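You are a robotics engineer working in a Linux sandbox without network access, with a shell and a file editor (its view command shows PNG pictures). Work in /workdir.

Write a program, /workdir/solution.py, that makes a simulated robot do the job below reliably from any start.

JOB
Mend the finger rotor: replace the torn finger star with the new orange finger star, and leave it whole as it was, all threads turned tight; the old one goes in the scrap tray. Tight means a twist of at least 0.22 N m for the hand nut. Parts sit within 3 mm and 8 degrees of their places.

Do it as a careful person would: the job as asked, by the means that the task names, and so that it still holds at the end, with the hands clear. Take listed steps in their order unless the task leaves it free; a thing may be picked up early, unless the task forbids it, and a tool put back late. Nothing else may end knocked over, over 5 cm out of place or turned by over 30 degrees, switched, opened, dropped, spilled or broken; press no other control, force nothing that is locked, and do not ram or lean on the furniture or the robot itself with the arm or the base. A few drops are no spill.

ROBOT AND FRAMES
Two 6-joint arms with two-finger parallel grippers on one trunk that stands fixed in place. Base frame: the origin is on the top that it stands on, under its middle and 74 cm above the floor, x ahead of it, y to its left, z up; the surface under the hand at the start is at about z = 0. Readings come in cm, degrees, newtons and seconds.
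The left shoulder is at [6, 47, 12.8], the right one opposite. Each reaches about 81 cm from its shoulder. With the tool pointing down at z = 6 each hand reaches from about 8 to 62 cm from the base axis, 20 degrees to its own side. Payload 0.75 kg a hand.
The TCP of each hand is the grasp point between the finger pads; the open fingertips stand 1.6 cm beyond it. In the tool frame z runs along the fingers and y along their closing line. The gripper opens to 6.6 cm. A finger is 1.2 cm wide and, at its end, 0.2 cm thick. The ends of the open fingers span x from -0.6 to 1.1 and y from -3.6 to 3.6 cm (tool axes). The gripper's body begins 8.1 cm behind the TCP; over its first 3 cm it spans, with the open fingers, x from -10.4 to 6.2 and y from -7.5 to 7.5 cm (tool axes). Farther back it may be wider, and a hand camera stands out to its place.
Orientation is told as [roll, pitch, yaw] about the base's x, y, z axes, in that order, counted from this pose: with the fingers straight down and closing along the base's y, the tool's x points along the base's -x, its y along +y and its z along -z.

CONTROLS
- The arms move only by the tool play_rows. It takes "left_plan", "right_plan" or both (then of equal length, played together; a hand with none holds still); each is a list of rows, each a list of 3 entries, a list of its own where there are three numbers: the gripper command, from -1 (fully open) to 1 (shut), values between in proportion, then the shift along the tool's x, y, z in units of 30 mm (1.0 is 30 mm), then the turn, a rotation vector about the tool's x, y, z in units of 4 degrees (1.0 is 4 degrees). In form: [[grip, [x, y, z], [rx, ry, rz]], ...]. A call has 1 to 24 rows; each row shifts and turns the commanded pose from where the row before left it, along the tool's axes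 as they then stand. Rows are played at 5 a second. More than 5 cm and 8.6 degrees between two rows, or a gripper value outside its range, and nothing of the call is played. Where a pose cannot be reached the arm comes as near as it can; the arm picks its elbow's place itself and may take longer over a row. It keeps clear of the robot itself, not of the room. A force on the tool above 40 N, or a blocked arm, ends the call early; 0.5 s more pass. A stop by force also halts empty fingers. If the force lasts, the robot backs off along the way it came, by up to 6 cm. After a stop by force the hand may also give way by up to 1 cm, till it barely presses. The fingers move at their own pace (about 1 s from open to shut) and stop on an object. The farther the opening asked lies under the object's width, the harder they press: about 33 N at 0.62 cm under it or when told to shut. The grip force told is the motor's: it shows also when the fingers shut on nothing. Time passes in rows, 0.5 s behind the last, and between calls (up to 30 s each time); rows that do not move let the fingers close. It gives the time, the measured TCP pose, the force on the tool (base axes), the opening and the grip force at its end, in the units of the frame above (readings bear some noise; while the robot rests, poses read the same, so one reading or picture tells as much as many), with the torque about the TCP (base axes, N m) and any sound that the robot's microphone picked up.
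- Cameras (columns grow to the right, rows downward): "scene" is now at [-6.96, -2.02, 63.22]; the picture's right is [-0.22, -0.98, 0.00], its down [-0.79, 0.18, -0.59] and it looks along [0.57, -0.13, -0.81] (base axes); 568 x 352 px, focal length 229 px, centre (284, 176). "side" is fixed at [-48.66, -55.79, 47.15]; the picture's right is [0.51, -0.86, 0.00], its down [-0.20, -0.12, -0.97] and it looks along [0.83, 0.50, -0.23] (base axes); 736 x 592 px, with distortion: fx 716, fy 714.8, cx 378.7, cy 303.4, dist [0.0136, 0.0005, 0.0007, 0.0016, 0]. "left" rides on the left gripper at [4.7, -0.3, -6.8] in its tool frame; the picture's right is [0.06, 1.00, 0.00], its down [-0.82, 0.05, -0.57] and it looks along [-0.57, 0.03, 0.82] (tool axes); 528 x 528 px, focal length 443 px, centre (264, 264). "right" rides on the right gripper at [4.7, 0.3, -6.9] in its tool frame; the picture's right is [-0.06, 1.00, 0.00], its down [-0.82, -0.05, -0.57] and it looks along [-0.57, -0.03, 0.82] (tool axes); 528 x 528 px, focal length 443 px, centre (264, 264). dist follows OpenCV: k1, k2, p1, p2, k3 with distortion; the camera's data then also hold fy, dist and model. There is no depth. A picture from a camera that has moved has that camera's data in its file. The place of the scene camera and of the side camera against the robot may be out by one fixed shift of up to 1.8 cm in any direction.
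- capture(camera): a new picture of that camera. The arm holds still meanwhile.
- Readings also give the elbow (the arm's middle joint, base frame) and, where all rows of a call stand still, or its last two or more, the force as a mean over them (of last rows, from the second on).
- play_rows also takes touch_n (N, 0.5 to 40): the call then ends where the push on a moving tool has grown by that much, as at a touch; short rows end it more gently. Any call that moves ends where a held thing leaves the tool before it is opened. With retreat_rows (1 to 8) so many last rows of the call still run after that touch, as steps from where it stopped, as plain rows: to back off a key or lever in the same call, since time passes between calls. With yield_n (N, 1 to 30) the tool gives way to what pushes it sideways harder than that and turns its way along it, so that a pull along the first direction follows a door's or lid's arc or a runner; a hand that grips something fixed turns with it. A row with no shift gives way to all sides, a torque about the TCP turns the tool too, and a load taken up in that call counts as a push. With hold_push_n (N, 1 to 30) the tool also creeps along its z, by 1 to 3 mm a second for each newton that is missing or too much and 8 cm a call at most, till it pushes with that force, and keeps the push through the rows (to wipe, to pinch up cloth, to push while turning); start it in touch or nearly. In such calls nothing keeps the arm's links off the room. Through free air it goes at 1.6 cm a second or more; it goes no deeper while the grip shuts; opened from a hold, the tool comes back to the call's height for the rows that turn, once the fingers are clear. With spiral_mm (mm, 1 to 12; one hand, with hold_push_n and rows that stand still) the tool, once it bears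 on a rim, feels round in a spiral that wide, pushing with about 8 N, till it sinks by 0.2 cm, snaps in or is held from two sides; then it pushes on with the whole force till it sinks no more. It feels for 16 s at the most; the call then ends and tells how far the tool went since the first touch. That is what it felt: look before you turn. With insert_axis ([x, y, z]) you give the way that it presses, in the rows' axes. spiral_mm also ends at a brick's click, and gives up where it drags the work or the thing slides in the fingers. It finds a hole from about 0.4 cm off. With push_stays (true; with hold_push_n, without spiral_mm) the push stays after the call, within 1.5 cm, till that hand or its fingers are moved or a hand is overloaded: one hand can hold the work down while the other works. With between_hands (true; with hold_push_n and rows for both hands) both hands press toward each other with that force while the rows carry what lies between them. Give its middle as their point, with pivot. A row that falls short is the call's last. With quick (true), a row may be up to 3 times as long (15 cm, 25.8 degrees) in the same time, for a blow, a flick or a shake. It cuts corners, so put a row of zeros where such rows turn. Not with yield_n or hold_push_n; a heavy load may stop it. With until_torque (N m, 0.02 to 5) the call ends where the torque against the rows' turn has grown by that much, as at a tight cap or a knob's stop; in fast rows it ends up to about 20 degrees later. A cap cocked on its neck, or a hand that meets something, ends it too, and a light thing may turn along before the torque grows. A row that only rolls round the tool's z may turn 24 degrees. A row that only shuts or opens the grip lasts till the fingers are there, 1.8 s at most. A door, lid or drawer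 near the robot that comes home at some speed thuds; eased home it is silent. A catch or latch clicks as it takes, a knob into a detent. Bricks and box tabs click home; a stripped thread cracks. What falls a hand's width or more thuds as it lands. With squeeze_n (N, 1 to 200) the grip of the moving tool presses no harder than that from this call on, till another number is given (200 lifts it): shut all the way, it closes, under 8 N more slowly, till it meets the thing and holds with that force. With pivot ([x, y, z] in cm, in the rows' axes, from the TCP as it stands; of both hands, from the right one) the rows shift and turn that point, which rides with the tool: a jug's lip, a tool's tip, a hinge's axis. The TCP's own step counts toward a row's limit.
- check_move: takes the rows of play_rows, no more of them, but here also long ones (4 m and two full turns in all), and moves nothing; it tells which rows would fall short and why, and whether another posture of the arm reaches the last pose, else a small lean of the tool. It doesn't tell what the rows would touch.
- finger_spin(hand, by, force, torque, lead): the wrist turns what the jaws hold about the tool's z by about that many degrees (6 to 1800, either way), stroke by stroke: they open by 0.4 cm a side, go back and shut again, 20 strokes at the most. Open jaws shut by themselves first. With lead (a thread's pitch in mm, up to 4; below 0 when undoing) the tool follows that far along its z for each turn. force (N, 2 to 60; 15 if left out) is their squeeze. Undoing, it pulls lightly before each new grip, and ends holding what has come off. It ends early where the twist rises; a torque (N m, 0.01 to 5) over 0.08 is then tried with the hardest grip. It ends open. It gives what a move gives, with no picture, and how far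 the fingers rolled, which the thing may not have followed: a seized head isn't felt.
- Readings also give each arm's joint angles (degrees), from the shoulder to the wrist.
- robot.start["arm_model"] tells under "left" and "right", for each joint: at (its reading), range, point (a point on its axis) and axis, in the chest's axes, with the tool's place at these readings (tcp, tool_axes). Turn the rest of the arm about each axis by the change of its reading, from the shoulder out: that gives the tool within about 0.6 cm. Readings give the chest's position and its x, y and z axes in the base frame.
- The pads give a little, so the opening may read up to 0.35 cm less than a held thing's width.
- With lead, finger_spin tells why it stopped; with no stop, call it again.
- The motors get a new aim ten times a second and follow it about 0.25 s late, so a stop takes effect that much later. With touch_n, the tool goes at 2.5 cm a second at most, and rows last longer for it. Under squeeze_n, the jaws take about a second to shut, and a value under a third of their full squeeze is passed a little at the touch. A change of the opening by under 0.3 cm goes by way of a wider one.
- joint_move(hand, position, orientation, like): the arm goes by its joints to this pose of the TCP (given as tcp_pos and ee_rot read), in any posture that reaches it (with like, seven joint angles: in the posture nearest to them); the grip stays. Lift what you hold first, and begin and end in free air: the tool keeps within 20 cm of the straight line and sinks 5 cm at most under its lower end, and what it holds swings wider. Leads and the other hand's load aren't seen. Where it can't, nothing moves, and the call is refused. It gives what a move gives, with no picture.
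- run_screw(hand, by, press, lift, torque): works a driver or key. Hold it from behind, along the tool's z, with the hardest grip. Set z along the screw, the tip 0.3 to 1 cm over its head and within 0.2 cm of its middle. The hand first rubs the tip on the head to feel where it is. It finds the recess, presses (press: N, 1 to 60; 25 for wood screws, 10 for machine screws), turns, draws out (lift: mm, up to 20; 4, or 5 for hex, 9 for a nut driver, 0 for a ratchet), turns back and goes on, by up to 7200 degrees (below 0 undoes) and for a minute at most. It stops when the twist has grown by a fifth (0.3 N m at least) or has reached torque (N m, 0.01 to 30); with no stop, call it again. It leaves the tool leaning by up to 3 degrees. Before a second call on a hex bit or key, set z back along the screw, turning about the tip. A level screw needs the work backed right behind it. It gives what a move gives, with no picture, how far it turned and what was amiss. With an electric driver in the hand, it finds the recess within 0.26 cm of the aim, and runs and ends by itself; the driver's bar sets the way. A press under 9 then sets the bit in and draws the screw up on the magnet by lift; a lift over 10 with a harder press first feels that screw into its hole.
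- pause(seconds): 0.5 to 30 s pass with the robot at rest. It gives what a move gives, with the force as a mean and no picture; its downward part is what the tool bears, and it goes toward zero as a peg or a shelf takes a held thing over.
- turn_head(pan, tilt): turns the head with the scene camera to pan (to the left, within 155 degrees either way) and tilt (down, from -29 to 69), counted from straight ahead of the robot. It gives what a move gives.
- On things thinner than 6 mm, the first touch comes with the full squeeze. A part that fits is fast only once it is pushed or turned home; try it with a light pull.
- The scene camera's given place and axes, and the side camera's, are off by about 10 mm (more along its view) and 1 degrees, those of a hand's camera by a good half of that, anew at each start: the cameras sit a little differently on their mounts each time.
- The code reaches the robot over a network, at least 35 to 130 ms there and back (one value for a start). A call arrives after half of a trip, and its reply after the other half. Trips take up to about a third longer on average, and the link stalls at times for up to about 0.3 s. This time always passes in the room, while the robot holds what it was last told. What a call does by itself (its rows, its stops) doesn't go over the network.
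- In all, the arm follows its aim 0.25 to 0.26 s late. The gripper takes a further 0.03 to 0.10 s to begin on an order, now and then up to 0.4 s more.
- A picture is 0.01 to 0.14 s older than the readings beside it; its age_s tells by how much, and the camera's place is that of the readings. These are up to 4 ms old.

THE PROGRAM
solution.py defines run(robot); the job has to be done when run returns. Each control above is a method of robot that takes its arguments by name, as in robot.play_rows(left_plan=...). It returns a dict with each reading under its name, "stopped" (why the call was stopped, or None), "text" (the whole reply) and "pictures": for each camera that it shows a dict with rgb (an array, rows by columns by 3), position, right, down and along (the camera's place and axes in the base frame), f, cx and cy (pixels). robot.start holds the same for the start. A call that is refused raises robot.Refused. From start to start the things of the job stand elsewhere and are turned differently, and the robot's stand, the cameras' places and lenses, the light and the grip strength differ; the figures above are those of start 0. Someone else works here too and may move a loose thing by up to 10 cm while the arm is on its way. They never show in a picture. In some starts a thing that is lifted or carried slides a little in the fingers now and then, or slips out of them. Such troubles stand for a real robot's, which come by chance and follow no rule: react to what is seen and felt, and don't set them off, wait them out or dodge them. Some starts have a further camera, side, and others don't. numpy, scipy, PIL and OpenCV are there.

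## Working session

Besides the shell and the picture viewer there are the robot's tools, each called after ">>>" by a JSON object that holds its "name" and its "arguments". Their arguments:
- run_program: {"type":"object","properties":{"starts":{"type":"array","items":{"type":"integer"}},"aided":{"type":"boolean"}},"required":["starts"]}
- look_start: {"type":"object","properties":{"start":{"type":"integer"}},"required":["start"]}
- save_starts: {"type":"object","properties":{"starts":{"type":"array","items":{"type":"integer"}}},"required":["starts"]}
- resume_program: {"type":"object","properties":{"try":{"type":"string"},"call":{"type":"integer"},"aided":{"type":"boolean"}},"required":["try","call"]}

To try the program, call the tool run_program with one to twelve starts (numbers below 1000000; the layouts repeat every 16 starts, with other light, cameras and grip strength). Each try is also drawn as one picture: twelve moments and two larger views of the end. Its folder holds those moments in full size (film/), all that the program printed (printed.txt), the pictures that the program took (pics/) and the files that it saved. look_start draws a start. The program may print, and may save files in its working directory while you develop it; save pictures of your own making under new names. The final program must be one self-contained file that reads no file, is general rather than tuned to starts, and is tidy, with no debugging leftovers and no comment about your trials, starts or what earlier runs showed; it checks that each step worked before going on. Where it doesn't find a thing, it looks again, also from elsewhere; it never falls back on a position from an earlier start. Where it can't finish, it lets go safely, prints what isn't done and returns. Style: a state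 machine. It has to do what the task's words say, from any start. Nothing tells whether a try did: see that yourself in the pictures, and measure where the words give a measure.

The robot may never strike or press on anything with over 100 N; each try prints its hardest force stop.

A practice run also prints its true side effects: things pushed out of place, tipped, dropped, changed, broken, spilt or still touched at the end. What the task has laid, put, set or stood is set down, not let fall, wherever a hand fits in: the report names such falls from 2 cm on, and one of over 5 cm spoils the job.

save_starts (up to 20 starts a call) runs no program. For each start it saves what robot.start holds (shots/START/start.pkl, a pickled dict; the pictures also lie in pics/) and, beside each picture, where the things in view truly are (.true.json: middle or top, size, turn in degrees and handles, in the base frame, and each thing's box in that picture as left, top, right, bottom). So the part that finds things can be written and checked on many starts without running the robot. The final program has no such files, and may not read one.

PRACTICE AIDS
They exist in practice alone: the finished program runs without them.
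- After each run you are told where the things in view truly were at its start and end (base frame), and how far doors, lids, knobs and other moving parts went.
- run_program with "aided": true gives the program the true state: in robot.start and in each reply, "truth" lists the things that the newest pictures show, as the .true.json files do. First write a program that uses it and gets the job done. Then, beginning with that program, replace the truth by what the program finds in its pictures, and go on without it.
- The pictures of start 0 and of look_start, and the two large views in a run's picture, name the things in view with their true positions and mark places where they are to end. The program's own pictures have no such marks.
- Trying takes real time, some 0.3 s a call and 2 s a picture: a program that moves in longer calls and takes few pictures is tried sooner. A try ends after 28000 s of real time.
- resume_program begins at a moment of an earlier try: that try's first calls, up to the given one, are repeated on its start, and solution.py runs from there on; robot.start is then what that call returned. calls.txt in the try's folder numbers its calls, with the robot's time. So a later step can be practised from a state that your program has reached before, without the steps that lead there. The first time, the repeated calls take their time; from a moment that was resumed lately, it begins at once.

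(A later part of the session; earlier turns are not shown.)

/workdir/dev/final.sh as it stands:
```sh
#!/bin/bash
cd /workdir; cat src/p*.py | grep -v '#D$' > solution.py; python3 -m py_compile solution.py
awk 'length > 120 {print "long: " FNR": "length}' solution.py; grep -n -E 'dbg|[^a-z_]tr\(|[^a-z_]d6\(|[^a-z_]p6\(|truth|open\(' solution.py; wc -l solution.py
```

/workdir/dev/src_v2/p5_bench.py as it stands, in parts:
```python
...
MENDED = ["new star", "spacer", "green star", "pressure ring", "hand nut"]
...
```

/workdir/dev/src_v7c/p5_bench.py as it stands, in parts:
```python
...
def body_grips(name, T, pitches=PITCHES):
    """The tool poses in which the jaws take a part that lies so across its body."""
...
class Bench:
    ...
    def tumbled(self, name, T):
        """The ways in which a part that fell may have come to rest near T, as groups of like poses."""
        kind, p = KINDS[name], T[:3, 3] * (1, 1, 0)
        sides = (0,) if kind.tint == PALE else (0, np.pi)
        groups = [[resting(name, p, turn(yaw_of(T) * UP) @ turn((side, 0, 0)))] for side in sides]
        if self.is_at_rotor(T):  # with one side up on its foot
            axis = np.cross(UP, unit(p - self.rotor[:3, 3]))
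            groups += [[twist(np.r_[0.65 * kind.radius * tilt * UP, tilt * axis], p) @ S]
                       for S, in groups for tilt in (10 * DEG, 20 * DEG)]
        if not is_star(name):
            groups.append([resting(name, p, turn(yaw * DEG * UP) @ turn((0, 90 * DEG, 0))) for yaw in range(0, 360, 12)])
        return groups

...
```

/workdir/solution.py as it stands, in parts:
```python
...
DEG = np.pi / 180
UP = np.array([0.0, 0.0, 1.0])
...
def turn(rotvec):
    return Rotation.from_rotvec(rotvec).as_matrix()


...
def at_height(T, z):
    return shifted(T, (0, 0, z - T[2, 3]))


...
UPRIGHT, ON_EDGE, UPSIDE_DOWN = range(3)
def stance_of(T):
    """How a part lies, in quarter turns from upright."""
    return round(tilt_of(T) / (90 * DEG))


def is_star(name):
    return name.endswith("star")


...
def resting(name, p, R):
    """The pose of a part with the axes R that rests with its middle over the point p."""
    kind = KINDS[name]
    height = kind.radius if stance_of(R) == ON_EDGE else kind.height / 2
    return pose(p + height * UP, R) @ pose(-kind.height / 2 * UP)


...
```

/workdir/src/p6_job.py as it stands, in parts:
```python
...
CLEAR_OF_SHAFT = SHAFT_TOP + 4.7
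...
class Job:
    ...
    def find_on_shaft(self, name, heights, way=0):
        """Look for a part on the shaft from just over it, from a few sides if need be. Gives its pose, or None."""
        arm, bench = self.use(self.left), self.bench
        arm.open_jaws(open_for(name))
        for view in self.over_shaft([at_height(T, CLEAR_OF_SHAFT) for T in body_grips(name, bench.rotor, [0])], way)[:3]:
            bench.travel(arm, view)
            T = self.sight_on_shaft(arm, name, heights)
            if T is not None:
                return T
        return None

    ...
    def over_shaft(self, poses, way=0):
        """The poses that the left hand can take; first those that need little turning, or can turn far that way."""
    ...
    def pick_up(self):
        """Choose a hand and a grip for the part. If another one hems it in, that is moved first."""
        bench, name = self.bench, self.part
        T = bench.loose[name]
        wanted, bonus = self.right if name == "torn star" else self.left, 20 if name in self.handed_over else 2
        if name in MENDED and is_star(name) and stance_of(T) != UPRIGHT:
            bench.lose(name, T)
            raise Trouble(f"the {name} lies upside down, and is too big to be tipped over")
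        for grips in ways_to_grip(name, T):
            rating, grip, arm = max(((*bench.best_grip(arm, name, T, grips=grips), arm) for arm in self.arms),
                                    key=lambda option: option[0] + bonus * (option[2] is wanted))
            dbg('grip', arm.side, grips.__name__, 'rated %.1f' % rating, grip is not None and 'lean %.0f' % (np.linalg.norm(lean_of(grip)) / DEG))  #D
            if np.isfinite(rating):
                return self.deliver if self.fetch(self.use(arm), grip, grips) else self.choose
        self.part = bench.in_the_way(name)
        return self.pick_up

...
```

>>> {"name": "run_program", "arguments": {"starts": [1,3,4,5,6,7], "aided": true}}

```text
start 1: the program ran to its end; ended at 745 s after 467 calls; force stops 0; side effects: none; picture: runs/027_start1/film.png
truly, at the start (base frame, cm): orange finger star middle [23.5, 5.0, 4.2], turned -90.0 degrees; spacer middle [23.5, 5.0, 6.2], turned -90.0 degrees; green finger star middle [23.5, 5.0, 8.2], turned -90.0 degrees; spacer middle [23.5, 5.0, 10.2], turned -90.0 degrees; orange finger star middle [22.6, -9.3, 1.2], turned 58.0 degrees; spacer middle [23.5, 5.0, 14.2], turned -90.0 degrees; green finger star middle [23.5, 5.0, 16.2], turned -90.0 degrees; pressure ring middle [23.5, 5.0, 17.9], turned -90.0 degrees; hand nut middle [23.5, 5.0, 19.5], turned -90.0 degrees; torn finger star middle [23.5, 5.0, 12.2], turned -90.0 degrees; rotor scrap top [29.0, -35.0, 0.4], turned -90.0 degrees; scrap tray middle [29.0, -35.0, 1.8], turned -90.0 degrees; leaflet middle [55.2, -23.3, 13.3], turned -78.0 degrees
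truly, at the end (base frame, cm): orange finger star middle [23.5, 5.0, 4.2], turned -90.0 degrees; spacer middle [23.5, 5.0, 6.2], turned -90.0 degrees; green finger star middle [23.5, 5.0, 8.2], turned -90.0 degrees; spacer middle [23.5, 5.0, 10.2], turned -90.0 degrees; orange finger star middle [23.5, 5.0, 12.2], turned 29.0 degrees; spacer middle [23.6, 5.0, 14.2], turned 82.0 degrees; green finger star middle [23.5, 5.0, 16.2], turned -90.0 degrees; pressure ring middle [23.4, 5.0, 17.9], turned -68.0 degrees; hand nut middle [23.5, 5.0, 19.5], turned 166.0 degrees; torn finger star middle [29.0, -35.3, 1.6], turned -105.0 degrees; rotor scrap top [29.0, -35.0, 0.4], turned -90.0 degrees; filter screen middle [44.5, -55.0, 2.9], turned -98.0 degrees; scrap tray middle [29.0, -35.0, 1.8], turned -90.0 degrees; leaflet middle [55.2, -23.3, 13.3], turned -78.0 degrees; grease box middle [65.0, 49.0, 3.5], turned -84.0 degrees
deliver: TEST DROP of the hand nut at [23. 28.  9.]
deliver: TEST DROP of the pressure ring at [19. 20.  8.]
deliver: TEST DROP of the spacer at [13. 23. 14.]
The rotor is mended, its nut is tight and the torn star lies in the scrap tray.

start 3: the program ran to its end; ended at 730 s after 456 calls; force stops 0; side effects: none; picture: runs/027_start3/film.png
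truly, at the start (base frame, cm): orange finger star middle [23.5, 0.0, 4.2], turned -90.0 degrees; spacer middle [23.5, 0.0, 6.2], turned -90.0 degrees; green finger star middle [23.5, 0.0, 8.2], turned -90.0 degrees; spacer middle [23.5, 0.0, 10.2], turned -90.0 degrees; orange finger star middle [35.0, -6.8, 1.2], turned 69.0 degrees; spacer middle [23.5, 0.0, 14.2], turned -90.0 degrees; green finger star middle [23.5, 0.0, 16.2], turned -90.0 degrees; pressure ring middle [23.5, 0.0, 17.9], turned -90.0 degrees; hand nut middle [23.5, 0.0, 19.5], turned -90.0 degrees; torn finger star middle [23.5, 0.0, 12.2], turned -90.0 degrees; rotor scrap top [29.0, -40.0, 0.4], turned -90.0 degrees; scrap tray middle [29.0, -40.0, 1.8], turned -90.0 degrees; leaflet middle [63.1, -33.2, 13.3], turned -89.0 degrees
truly, at the end (base frame, cm): orange finger star middle [23.5, 0.0, 4.2], turned -90.0 degrees; spacer middle [23.5, 0.0, 6.2], turned -90.0 degrees; green finger star middle [23.5, 0.0, 8.2], turned -90.0 degrees; spacer middle [23.5, 0.0, 10.2], turned -90.0 degrees; orange finger star middle [23.5, 0.0, 12.2], turned 90.0 degrees; spacer middle [23.5, 0.0, 14.2], turned -36.0 degrees; green finger star middle [23.5, 0.0, 16.2], turned -90.0 degrees; pressure ring middle [23.6, 0.0, 17.9], turned -58.0 degrees; hand nut middle [23.5, 0.0, 19.5], turned 48.0 degrees; torn finger star middle [29.3, -40.5, 1.6], turned 180.0 degrees; rotor scrap top [29.0, -40.0, 0.4], turned -90.0 degrees; scrap tray middle [29.0, -40.0, 1.8], turned -90.0 degrees; filter screen middle [44.5, -60.0, 2.9], turned -98.0 degrees; leaflet middle [63.1, -33.2, 13.3], turned -89.0 degrees; grease box middle [65.0, 44.0, 3.5], turned -84.0 degrees
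deliver: TEST DROP of the hand nut at [38. 16.  8.]
deliver: TEST DROP of the pressure ring at [42. 10. 13.]
deliver: TEST DROP of the spacer at [ 8. 20. 10.]
The rotor is mended, its nut is tight and the torn star lies in the scrap tray.

start 4: the program ran to its end; ended at 497 s after 331 calls; force stops 0; side effects: none; picture: runs/027_start4/film.png
truly, at the start (base frame, cm): orange finger star middle [23.5, 5.0, 4.2], turned -90.0 degrees; spacer middle [23.5, 5.0, 6.2], turned -90.0 degrees; green finger star middle [23.5, 5.0, 8.2], turned -90.0 degrees; spacer middle [23.5, 5.0, 10.2], turned -90.0 degrees; orange finger star middle [15.7, -12.2, 1.2], turned 160.0 degrees; spacer middle [23.5, 5.0, 14.2], turned -90.0 degrees; green finger star middle [23.5, 5.0, 16.2], turned -90.0 degrees; pressure ring middle [23.5, 5.0, 17.9], turned -90.0 degrees; hand nut middle [23.5, 5.0, 19.5], turned -90.0 degrees; torn finger star middle [23.5, 5.0, 12.2], turned -90.0 degrees; rotor scrap top [29.0, -35.0, 0.4], turned -90.0 degrees; leaflet middle [54.9, -21.0, 13.3], turned -101.0 degrees; scrap tray middle [29.0, -35.0, 1.8], turned -90.0 degrees
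truly, at the end (base frame, cm): orange finger star middle [23.5, 5.0, 4.2], turned -90.0 degrees; spacer middle [23.5, 5.0, 6.2], turned -90.0 degrees; green finger star middle [23.5, 5.0, 8.2], turned -90.0 degrees; spacer middle [23.5, 5.0, 10.2], turned -90.0 degrees; orange finger star middle [23.5, 5.0, 12.2], turned 150.0 degrees; spacer middle [21.8, 19.5, 1.8], turned -98.0 degrees; green finger star middle [29.2, 29.7, 1.2], turned -60.0 degrees; pressure ring middle [22.7, 19.0, 0.5], turned 6.0 degrees; hand nut middle [43.6, 10.0, 1.2], turned -81.0 degrees; torn finger star middle [29.2, -35.3, 1.6], turned 149.0 degrees; rotor scrap top [29.0, -35.0, 0.4], turned -90.0 degrees; scrap tray middle [29.0, -35.0, 1.8], turned -90.0 degrees; filter screen middle [44.5, -55.0, 2.9], turned -98.0 degrees; leaflet middle [54.9, -21.0, 13.3], turned -101.0 degrees; grease box middle [65.0, 49.0, 3.5], turned -84.0 degrees
deliver: TEST DROP of the hand nut at [39. 21. 10.]
deliver: TEST DROP of the pressure ring at [31. 25. 14.]
deliver: TEST DROP of the spacer at [15. 21. 14.]
pick_up: no hand can get at the spacer
pick_up: no hand can get at the spacer
pick_up: no hand can get at the spacer
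pick_up: no hand can get at the spacer
pick_up: no hand can get at the spacer
pick_up: no hand can get at the spacer
pick_up: no hand can get at the spacer
pick_up: no hand can get at the spacer
pick_up: no hand can get at the spacer
pick_up: no hand can get at the spacer
pick_up: no hand can get at the spacer
Not done: the spacer is not on the rotor; the green star is not on the rotor; the pressure ring is not on the rotor; the hand nut is not on the rotor; the hand nut has not been turned tight

start 5: the program ran to its end; ended at 748 s after 474 calls; force stops 0; side effects: none; picture: runs/027_start5/film.png
truly, at the start (base frame, cm): orange finger star middle [23.5, 5.0, 4.2], turned -90.0 degrees; spacer middle [23.5, 5.0, 6.2], turned -90.0 degrees; green finger star middle [23.5, 5.0, 8.2], turned -90.0 degrees; spacer middle [23.5, 5.0, 10.2], turned -90.0 degrees; orange finger star middle [20.9, -10.4, 1.2], turned 76.0 degrees; spacer middle [23.5, 5.0, 14.2], turned -90.0 degrees; green finger star middle [23.5, 5.0, 16.2], turned -90.0 degrees; pressure ring middle [23.5, 5.0, 17.9], turned -90.0 degrees; hand nut middle [23.5, 5.0, 19.5], turned -90.0 degrees; torn finger star middle [23.5, 5.0, 12.2], turned -90.0 degrees; rotor scrap top [29.0, -35.0, 0.4], turned -90.0 degrees; leaflet middle [56.8, -22.7, 13.3], turned -75.0 degrees; scrap tray middle [29.0, -35.0, 1.8], turned -90.0 degrees
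truly, at the end (base frame, cm): orange finger star middle [23.5, 5.0, 4.2], turned -90.0 degrees; spacer middle [23.5, 5.0, 6.2], turned -90.0 degrees; green finger star middle [23.5, 5.0, 8.2], turned -90.0 degrees; spacer middle [23.5, 5.0, 10.2], turned -90.0 degrees; orange finger star middle [23.5, 5.0, 12.2], turned 150.0 degrees; spacer middle [23.5, 4.9, 14.2], turned 72.0 degrees; green finger star middle [23.5, 5.0, 16.2], turned -89.0 degrees; pressure ring middle [23.6, 5.0, 17.9], turned 34.0 degrees; hand nut middle [23.5, 5.0, 19.5], turned -11.0 degrees; torn finger star middle [29.2, -35.2, 1.6], turned -2.0 degrees; rotor scrap top [29.0, -35.0, 0.4], turned -90.0 degrees; scrap tray middle [29.0, -35.0, 1.8], turned -90.0 degrees; filter screen middle [44.5, -55.0, 2.9], turned -98.0 degrees; leaflet middle [56.8, -22.7, 13.3], turned -75.0 degrees; grease box middle [65.0, 49.0, 3.5], turned -84.0 degrees
deliver: TEST DROP of the hand nut at [19. 26.  9.]
deliver: TEST DROP of the pressure ring at [35. 18. 11.]
deliver: TEST DROP of the spacer at [41. 20. 11.]
screw_on: the hand nut catches on the shaft's tip
The rotor is mended, its nut is tight and the torn star lies in the scrap tray.

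start 6: the program ran to its end; ended at 651 s after 419 calls; force stops 0; side effects: none; picture: runs/027_start6/film.png
truly, at the start (base frame, cm): orange finger star middle [23.5, 5.0, 4.2], turned -90.0 degrees; spacer middle [23.5, 5.0, 6.2], turned -90.0 degrees; green finger star middle [23.5, 5.0, 8.2], turned -90.0 degrees; spacer middle [23.5, 5.0, 10.2], turned -90.0 degrees; orange finger star middle [36.5, -12.2, 1.2], turned -130.0 degrees; spacer middle [23.5, 5.0, 14.2], turned -90.0 degrees; green finger star middle [23.5, 5.0, 16.2], turned -90.0 degrees; pressure ring middle [23.5, 5.0, 17.9], turned -90.0 degrees; hand nut middle [23.5, 5.0, 19.5], turned -90.0 degrees; torn finger star middle [23.5, 5.0, 12.2], turned -90.0 degrees; rotor scrap top [29.0, -35.0, 0.4], turned -90.0 degrees; scrap tray middle [29.0, -35.0, 1.8], turned -90.0 degrees; leaflet middle [59.0, -10.8, 13.3], turned -90.0 degrees
truly, at the end (base frame, cm): orange finger star middle [23.5, 5.0, 4.2], turned -90.0 degrees; spacer middle [23.5, 5.0, 6.2], turned -90.0 degrees; green finger star middle [23.5, 5.0, 8.2], turned -90.0 degrees; spacer middle [23.5, 5.0, 10.2], turned -90.0 degrees; orange finger star middle [23.5, 5.0, 12.2], turned -30.0 degrees; spacer middle [23.6, 5.0, 14.2], turned 81.0 degrees; green finger star middle [23.5, 5.0, 16.2], turned -90.0 degrees; pressure ring middle [23.5, 4.9, 17.9], turned -76.0 degrees; hand nut middle [23.5, 5.0, 19.5], turned -72.0 degrees; torn finger star middle [28.6, -35.1, 1.6], turned -136.0 degrees; rotor scrap top [29.0, -35.0, 0.4], turned -90.0 degrees; scrap tray middle [29.0, -35.0, 1.8], turned -90.0 degrees; filter screen middle [44.5, -55.0, 2.9], turned -98.0 degrees; grease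 box middle [65.0, 49.0, 3.5], turned -84.0 degrees
deliver: TEST DROP of the hand nut at [24. 22. 14.]
deliver: TEST DROP of the pressure ring at [32. 20.  9.]
deliver: TEST DROP of the spacer at [16. 22. 16.]
The rotor is mended, its nut is tight and the torn star lies in the scrap tray.

start 7: the program ran to its end; ended at 694 s after 448 calls; force stops 0; side effects: none; picture: runs/027_start7/film.png
truly, at the start (base frame, cm): orange finger star middle [23.5, 5.0, 4.2], turned -90.0 degrees; spacer middle [23.5, 5.0, 6.2], turned -90.0 degrees; green finger star middle [23.5, 5.0, 8.2], turned -90.0 degrees; spacer middle [23.5, 5.0, 10.2], turned -90.0 degrees; orange finger star middle [30.8, -8.8, 1.2], turned -40.0 degrees; spacer middle [23.5, 5.0, 14.2], turned -90.0 degrees; green finger star middle [23.5, 5.0, 16.2], turned -90.0 degrees; pressure ring middle [23.5, 5.0, 17.9], turned -90.0 degrees; hand nut middle [23.5, 5.0, 19.5], turned -90.0 degrees; torn finger star middle [23.5, 5.0, 12.2], turned -90.0 degrees; rotor scrap top [29.0, -35.0, 0.4], turned -90.0 degrees; leaflet middle [54.6, -28.9, 13.3], turned -90.0 degrees; scrap tray middle [29.0, -35.0, 1.8], turned -90.0 degrees
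truly, at the end (base frame, cm): orange finger star middle [23.5, 5.0, 4.2], turned -90.0 degrees; spacer middle [23.5, 5.0, 6.2], turned -90.0 degrees; green finger star middle [23.5, 5.0, 8.2], turned -90.0 degrees; spacer middle [23.5, 5.0, 10.2], turned -90.0 degrees; orange finger star middle [23.5, 5.0, 12.2], turned -30.0 degrees; spacer middle [23.5, 5.1, 14.2], turned 174.0 degrees; green finger star middle [23.5, 5.0, 16.2], turned -90.0 degrees; pressure ring middle [23.4, 5.0, 17.9], turned 27.0 degrees; hand nut middle [23.5, 5.0, 19.5], turned -133.0 degrees; torn finger star middle [29.0, -35.4, 1.6], turned -164.0 degrees; rotor scrap top [29.0, -35.0, 0.4], turned -90.0 degrees; filter screen middle [44.5, -55.0, 2.9], turned -98.0 degrees; scrap tray middle [29.0, -35.0, 1.8], turned -90.0 degrees; leaflet middle [54.6, -28.9, 13.3], turned -90.0 degrees; grease box middle [65.0, 49.0, 3.5], turned -84.0 degrees
deliver: TEST DROP of the hand nut at [23. 26.  8.]
deliver: TEST DROP of the pressure ring at [13. 23. 11.]
deliver: TEST DROP of the spacer at [13. 19. 11.]
The rotor is mended, its nut is tight and the torn star lies in the scrap tray.
```

```bash
cd /workdir && cp dev/final_v6.py solution.py; for s in 1 3 5 6 7; do echo == $s; grep -E 'TROUBLE|grip (left|right) (tipping|finger)|   at .* tilt ([1-9][0-9]+)' runs/027_start$s/notes.txt | cut -c1-150; done; n=$(grep -n 'catches on' runs/027_start5/notes.txt | cut -d: -f1); sed -n "$((n-32)),$((n+26))p" runs/027_start5/notes.txt | cut -c1-200
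```

```text
== 1
[86] TROUBLE TEST DROP of the hand nut at [23. 28.  9.]
[107] TROUBLE TEST DROP of the pressure ring at [19. 20.  8.]
[146] TROUBLE TEST DROP of the spacer at [13. 23. 14.]
[155]    at [ 1.48 29.43  1.86] tilt 90 q 0.81
[272] grip left tipping_grips rated -3.7 lean 40
[277]    at [ 1.36 29.4   1.81] tilt 90 q 0.91
[279]    at [ 1.34 29.36  1.74] tilt 90 q 0.91
== 3
[89] TROUBLE TEST DROP of the hand nut at [38. 16.  8.]
[98]    at [34.96 13.81  2.09] tilt 89 q 0.75
[112] TROUBLE TEST DROP of the pressure ring at [42. 10. 13.]
[153] TROUBLE TEST DROP of the spacer at [ 8. 20. 10.]
[332] grip left tipping_grips rated -inf lean 40
[336]    at [34.96 13.84  2.32] tilt 89 q 0.78
[338]    at [34.98 13.95  2.31] tilt 89 q 0.74
[355]    at [29.15 22.34  2.17] tilt 89 q 0.69
[355] grip left tipping_grips rated -4.1 lean 40
[358]    at [29.18 22.45  2.22] tilt 89 q 0.69
[360]    at [29.16 22.49  2.31] tilt 89 q 0.66
== 5
[84] TROUBLE TEST DROP of the hand nut at [19. 26.  9.]
[107] TROUBLE TEST DROP of the pressure ring at [35. 18. 11.]
[145] TROUBLE TEST DROP of the spacer at [41. 20. 11.]
[154]    at [34.54 21.74  1.36] tilt 21 q 1.00
[277]    at [34.52 21.81  1.51] tilt 22 q 1.00
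[279]    at [34.53 21.82  1.52] tilt 22 q 1.00
[406] TROUBLE the hand nut catches on the shaft's tip
== 6
[87] TROUBLE TEST DROP of the hand nut at [24. 22. 14.]
[108] TROUBLE TEST DROP of the pressure ring at [32. 20.  9.]
[148] TROUBLE TEST DROP of the spacer at [16. 22. 16.]
== 7
[92] TROUBLE TEST DROP of the hand nut at [23. 26.  8.]
[111] TROUBLE TEST DROP of the pressure ring at [13. 23. 11.]
[148] TROUBLE TEST DROP of the spacer at [13. 19. 11.]
[384] STATE choose pressure ring left
[384] STATE pick_up hand nut left
[384] grip left body_grips rated 2.4 lean 0
[385]    .  l 1  t 590.1 [23.91, 5.26, 24.19] [2.4, 1.9, -63.6] F [1.5, -0.6, 3.2] T [0.25, 0.12, -0.01] w 5.78 0.1  
[386]    .  l 15  t 593.9 [16.69, 24.22, 9.93] [1.1, -1.2, 16.8] F [2.7, -8.3, 0.0] T [0.18, 0.04, 0.03] w 5.78 0.0  
[387]    .  l 2  t 594.9 [16.57, 24.2, 7.88] [1.8, -1.3, 15.8] F [0.9, -0.2, 4.0] T [0.23, 0.14, 0.05] w 5.78 0.1  
[388] on table hand nut ['0:0.89/84', '0:0.89/84'] [([16.1, 23.8, 1.2], 51.0, 0)]
[388]    at [16.52 23.85  1.15] tilt 0 q 0.89
[389]    .  l 4  t 596.8 [16.69, 24.24, 4.87] [1.9, -0.9, 15.7] F [-0.3, -1.7, 4.5] T [0.26, 0.09, -0.01] w 5.78 0.1  
[390] on table hand nut ['0:0.78/73', '0:0.77/72'] [([16.1, 23.8, 1.2], 51.0, 0)]
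[390]    at [16.55 23.83  1.17] tilt 0 q 0.78
[391]    .  l 4  t 598.6 [16.54, 24.34, 2.2] [2.0, -0.9, 15.6] F [0.8, -0.8, 4.5] T [0.26, 0.08, -0.04] w 5.78 0.0  
[392]    .  l 2  t 599.6 [16.63, 24.12, 2.43] [2.3, -0.8, 15.6] F [-2.7, 6.9, -0.3] T [-0.24, -0.16, -0.06] w 5.78 0.0  
[393]    .  l 2  t 600.7 [16.46, 24.26, 2.54] [2.1, -1.1, 15.7] F [2.6, -7.4, -3.2] T [0.06, 0.01, 0.02] w 5.78 0.0  
[394]    .  l 1  t 602.1 [16.43, 24.33, 2.55] [2.1, -1.0, 15.7] F [2.6, -7.2, -0.2] T [0.28, 0.08, -0.01] w 4.09 32.9  
[395]    .  l 5  t 603.7 [16.65, 24.33, 6.61] [1.5, -1.1, 16.2] F [-0.3, -0.3, -7.0] T [-0.25, -0.16, 0.01] w 4.09 32.9  
[396] in hand hand nut ['0.74'] 70 [-0.04  0.08  0.01 -0.32  1.1  -0.06] sits [-0.11  0.01  2.63] 1.3 [([16.3, 23.9, 5.2], 51.0, 1)]
[396] STATE deliver hand nut left
[396] STATE screw_on hand nut left
[397]    .  l 2  t 604.9 [16.65, 24.34, 8.43] [1.2, -1.1, 16.3] F [1.2, -1.3, -6.3] T [-0.23, -0.08, 0.02] w 4.09 33.1  
[398]    .  l 12  t 607.9 [23.89, 5.35, 23.71] [1.0, -3.4, 56.3] F [-4.5, 13.6, -8.4] T [-0.26, -0.1, -0.03] w 4.09 32.7  
[399]    .  l 2  t 608.9 [23.95, 5.02, 23.5] [1.1, -3.6, 56.1] F [-4.8, 12.4, -7.9] T [-0.28, -0.07, 0.01] w 4.09 32.9  
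[400] in hand hand nut ['0.78'] 73 [ 0.    0.    0.   -0.38  0.2  -0.01] sits [-0.11  0.01  2.63] 1.7 [([23.6, 4.8, 22.2], 90.0, 1)]
[400] rotor q 0.80 172 [ 0.1   0.01 -0.05 -0.01  0.19  0.23]
[401]    .  l 3  t 610.4 [23.94, 4.98, 22.22] [1.4, -3.9, 56.0] F [5.7, -14.6, 4.9] T [0.26, 0.15, -0.03] w 4.09 32.8  
[402]    .  l 2  t 611.4 [23.87, 5.22, 22.68] [1.2, -3.8, 56.4] F [4.7, -13.4, 2.5] T [-0.29, -0.03, -0.01] w 4.09 33.1  
[403]    .  l 2  t 612.4 [23.94, 5.1, 22.74] [0.7, -3.6, 56.4] F [5.3, -12.0, 3.4] T [0.09, 0.09, -0.04] w 4.09 33.0  
[404]    .  l 2  t 613.4 [23.81, 5.22, 22.68] [0.8, -3.8, 56.3] F [6.0, -14.6, 4.5] T [0.02, 0.05, 0.0] w 4.09 32.9  
[404] offered [-0.06  0.07 20.32 -0.03 -0.24 60.05]
[405]    .  l 5  t 615.0 [23.7, 5.31, 22.23] [0.6, -3.6, 56.7] F [4.5, -12.8, 7.3] T [0.27, 0.1, -0.02] w 4.09 33.1  
[406]    .  l 3  t 616.2 [23.71, 5.31, 22.23] [0.5, -3.7, 56.8] F [-0.4, 4.0, 7.4] T [0.1, 0.11, -0.04] w 4.09 33.3  
[406] nut at [-0.12  0.15 19.83 -0.45 -0.1  60.81]
[406] TROUBLE the hand nut catches on the shaft's tip
[406] STATE recover hand nut left
[407]    .  l 4  t 617.6 [23.59, 5.43, 24.47] [0.6, -3.6, 56.9] F [-5.7, 12.9, -7.9] T [-0.28, -0.03, -0.01] w 4.09 32.9  
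[408] in hand hand nut ['0.78'] 73 [-0.   -0.    0.   -0.03  0.04  0.03] sits [-0.11  0.01  2.63] 1.7 [([23.3, 5.3, 23.1], 91.0, 1)]
[408] STATE deliver hand nut left
[408] STATE screw_on hand nut left
[409]    .  l 2  t 618.8 [23.88, 5.1, 23.73] [1.0, -4.1, 55.9] F [-4.9, 12.5, -4.8] T [0.26, 0.14, 0.0] w 4.09 32.4  
[410]    .  l 2  t 619.8 [23.88, 5.0, 23.52] [1.0, -3.7, 56.2] F [5.1, -15.3, 6.3] T [0.23, 0.09, 0.01] w 4.09 32.9  
[411] in hand hand nut ['0.80'] 75 [ 0.   -0.   -0.   -0.03 -0.06 -0.06] sits [-0.11  0.    2.63] 1.7 [([23.5, 4.8, 22.2], 90.0, 2)]
[411] rotor q 0.79 174 [ 0.07 -0.   -0.06 -0.01  0.19  0.2 ]
[412]    .  l 3  t 621.3 [23.87, 5.1, 22.82] [1.0, -3.8, 56.5] F [5.9, -15.7, 5.2] T [0.29, 0.02, 0.01] w 4.09 33.2  
[412] offered [ 0.02 -0.04 20.48  0.09 -0.14 60.24]
[413]    .  l 6  t 623.1 [23.88, 5.17, 21.89] [1.1, -3.4, 56.9] F [5.3, -14.6, 5.2] T [0.37, 0.11, 0.04] w 4.09 32.7  
[414]    .  l 3  t 624.3 [23.89, 5.18, 21.9] [1.0, -3.4, 56.9] F [0.7, -1.8, 10.6] T [0.25, 0.17, 0.08] w 4.09 33.0  
[414] nut at [ 0.04  0.02 19.5  -0.21  0.42 60.91]
[415]    .  l 23 {'until_torque': 0.2} t 629.5 [24.01, 5.24, 21.66] [-3.2, -2.3, 130.4] F [1.7, -0.2, 9.1] T [0.33, -0.08, 0.07] w 4.09 33.0  
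[415] nut at [  0.03   0.07  19.25  -1.55  -1.71 134.27]
[416]    .  l 3  t 630.7 [23.99, 5.24, 21.64] [-3.1, -1.8, 130.5] F [6.3, -16.2, -5.4] T [0.4, -0.04, -0.05] w 4.09 33.0  
[416] STATE tighten hand nut left
[417]    .  l 1  t 631.7 [23.93, 5.32, 22.22] [-2.8, -1.2, 130.5] F [3.0, -8.0, 1.1] T [-0.17, -0.15, -0.02] w 5.79 0.1  
[418]    .  l 13  t 634.9 [23.84, 5.51, 22.5] [-0.2, -3.0, 69.6] F [1.9, -7.3, -0.4] T [0.1, 0.06, 0.04] w 5.79 0.0  
[419]    .  l 2  t 635.9 [23.77, 5.34, 21.52] [-0.1, -2.7, 70.1] F [6.0, -12.1, 5.6] T [0.27, 0.05, -0.05] w 5.79 0.0  
[420]    .  l 1  t 637.1 [23.95, 5.4, 21.52] [-0.1, -2.7, 70.4] F [4.4, -6.3, 1.0] T [0.21, -0.02, 0.03] w 4.07 32.2  
[421]    .  l 3  t 638.3 [23.96, 5.4, 21.53] [-0.2, -2.7, 70.6] F [2.9, -4.6, 9.4] T [0.24, 0.08, -0.06] w 4.07 33.1  
[422]    .  l 13 {'until_torque': 0.15} t 641.5 [23.89, 5.39, 21.39] [-2.3, -1.6, 131.0] F [-2.6, 6.7, 0.6] T [-0.33, -0.07, 0.03] w 4.07 32.2  
[423]    .  l 1  t 642.5 [23.9, 5.34, 21.31] [-2.3, -1.6, 130.2] F [0.5, -1.4, 2.4] T [0.22, 0.16, 0.0] w 5.77 0.0  
[424]    .  l 13  t 645.8 [23.88, 5.3, 21.24] [0.3, -2.8, 69.0] F [-2.2, 5.6, -2.9] T [-0.2, -0.13, -0.02] w 5.77 0.1  
```

```bash
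cd /workdir && cp -r src dev/src_v7d && dev/final.sh; python3 dev/lint.py; sed -n 1,45p solution.py; sed -n '/^# The parts that come off/,/^# ---.*vision/p' solution.py
```

```text
long: 1202: 121
long: 1515: 121
1989 solution.py
unused top ['UPSIDE_DOWN']
unused local edges {'eye'}
"""Mend the finger rotor: swap its torn finger star for the new orange one.

Lengths are in cm; angles are in radians unless a name or call says degrees.
Poses are 4 x 4 matrices in the base frame. A part's own frame has its origin
in the middle of its underside, z up its bore and x toward a corner of its hub.
"""
import copy
import functools
import itertools
from collections import namedtuple

import cv2
import numpy as np
from scipy.optimize import least_squares
from scipy.spatial.transform import Rotation

# ---------------------------------------------------------------- geometry

DEG = np.pi / 180
UP = np.array([0.0, 0.0, 1.0])
TOOL_DOWN = np.diag([-1.0, 1.0, -1.0])


def pose(p=(0, 0, 0), R=None):
    T = np.eye(4)
    T[:3, 3] = p
    if R is not None:
        T[:3, :3] = R
    return T


def inv(T):
    return pose(-T[:3, :3].T @ T[:3, 3], T[:3, :3].T)


def apply(T, X):
    return np.asarray(X, float) @ T[:3, :3].T + T[:3, 3]


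def unit(v):
    return v / np.maximum(np.linalg.norm(v, axis=-1, keepdims=True), 1e-9)


def turn(rotvec):
    return Rotation.from_rotvec(rotvec).as_matrix()
# The parts that come off the rotor, from below, and the height of each one's underside.
MENDED = ["new star", "spacer", "green star", "pressure ring", "hand nut"]
TORN = ["torn star"] + MENDED[1:]
SEATS = {"torn star": 11.0, "new star": 11.0, "spacer": 13.4, "green star": 15.0,
         "pressure ring": 17.4, "hand nut": 18.4}
HEX_TOP, THREAD_TOP, SHAFT_TOP, PITCH = 17.9, 19.5, 19.8, 0.175
SHAFT = [Prism(hexagon(1.7), 11.0, HEX_TOP, ANY), Prism(circle(0.6, 16), HEX_TOP, SHAFT_TOP, ANY)]
TRAY_SIDE, TRAY_RIM, TRAY_FLOOR = 20.0, 3.5, 0.4
TRAY = [Prism(rectangle(TRAY_SIDE, TRAY_SIDE), 0.3, TRAY_RIM, RED)]
LEAFLET_WIDTH, LEAFLET_DEPTH, LEAFLET_HEIGHT, LEAFLET_SLOPE = 42.0, 19.3, 27.0, 2.0

PLATE = [Prism(rectangle(9.9, 13.84), 0, 1.18, BLUE)] + [
    Prism(hexagon(1.18), 1.18, 1.75, ANY, centre=(x, y)) for x in (-3.6, 3.6) for y in (-5.5, 5.5)]
ROTOR_FOOT = [(PLATE, pose())] + [(KINDS[name].shapes, pose((0, 0, z))) for name, z in (
    ("new star", 3.0), ("spacer", 5.4), ("green star", 7.0), ("spacer", 9.4))]


def rotor_model(stack):
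    return ROTOR_FOOT + [(KINDS[name].shapes, pose((0, 0, SEATS[name]))) for name in stack]


# ------------------------------------------------------------------ vision
```

```bash
cd /workdir && sed -n '1202p;1515p' solution.py && python3 - <<'E'
p='src/p5_bench.py'; s=open(p).read()
s=s.replace('''            groups.append([resting(name, p, turn(yaw * DEG * UP) @ turn((0, 90 * DEG, 0))) for yaw in range(0, 360, 12)])
''','''            on_edge = turn((0, 90 * DEG, 0))
            groups.append([resting(name, p, turn(yaw * DEG * UP) @ on_edge) for yaw in range(0, 360, 12)])
''')
open(p,'w').write(s)
p='src/p6_job.py'; s=open(p).read()
s=s.replace('''        for view in self.over_shaft([at_height(T, CLEAR_OF_SHAFT) for T in body_grips(name, bench.rotor, [0])], way)[:3]:
''','''        views = [at_height(T, CLEAR_OF_SHAFT) for T in body_grips(name, bench.rotor, [0])]
        for view in self.over_shaft(views, way)[:3]:
''')
s=s.replace('''        if name in MENDED and is_star(name) and stance_of(T) != UPRIGHT:
''','''        if name in MENDED and is_star(name) and stance_of(T) == UPSIDE_DOWN:
''')
open(p,'w').write(s)
E
dev/final.sh; python3 dev/lint.py; OMP_NUM_THREADS=1 python3 dev/t11.py 0 3 | cut -c1-200; cp solution.py dev/final_v7.py
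```

```text
            groups.append([resting(name, p, turn(yaw * DEG * UP) @ turn((0, 90 * DEG, 0))) for yaw in range(0, 360, 12)])
        for view in self.over_shaft([at_height(T, CLEAR_OF_SHAFT) for T in body_grips(name, bench.rotor, [0])], way)[:3]:
1991 solution.py
unused top []
unused local edges {'eye'}
0 new at 33,-9 | tor l>12,-10 | get tor [2.8, 2.4] | tor r>30,-35 | get new [-4.3, 2.7] | new r>12,-10 | get new [2.7, 2.6] | OK 5.6
3 new at 35,-7 | tor l>10,10 | get tor [1.6, 1.3] | tor r>29,-40 | get new [-inf, -0.3] | new r>41,0 | get new [0.2, 0.3] | new l>45,31 | get new [3.0, -inf] | OK 13.7
```

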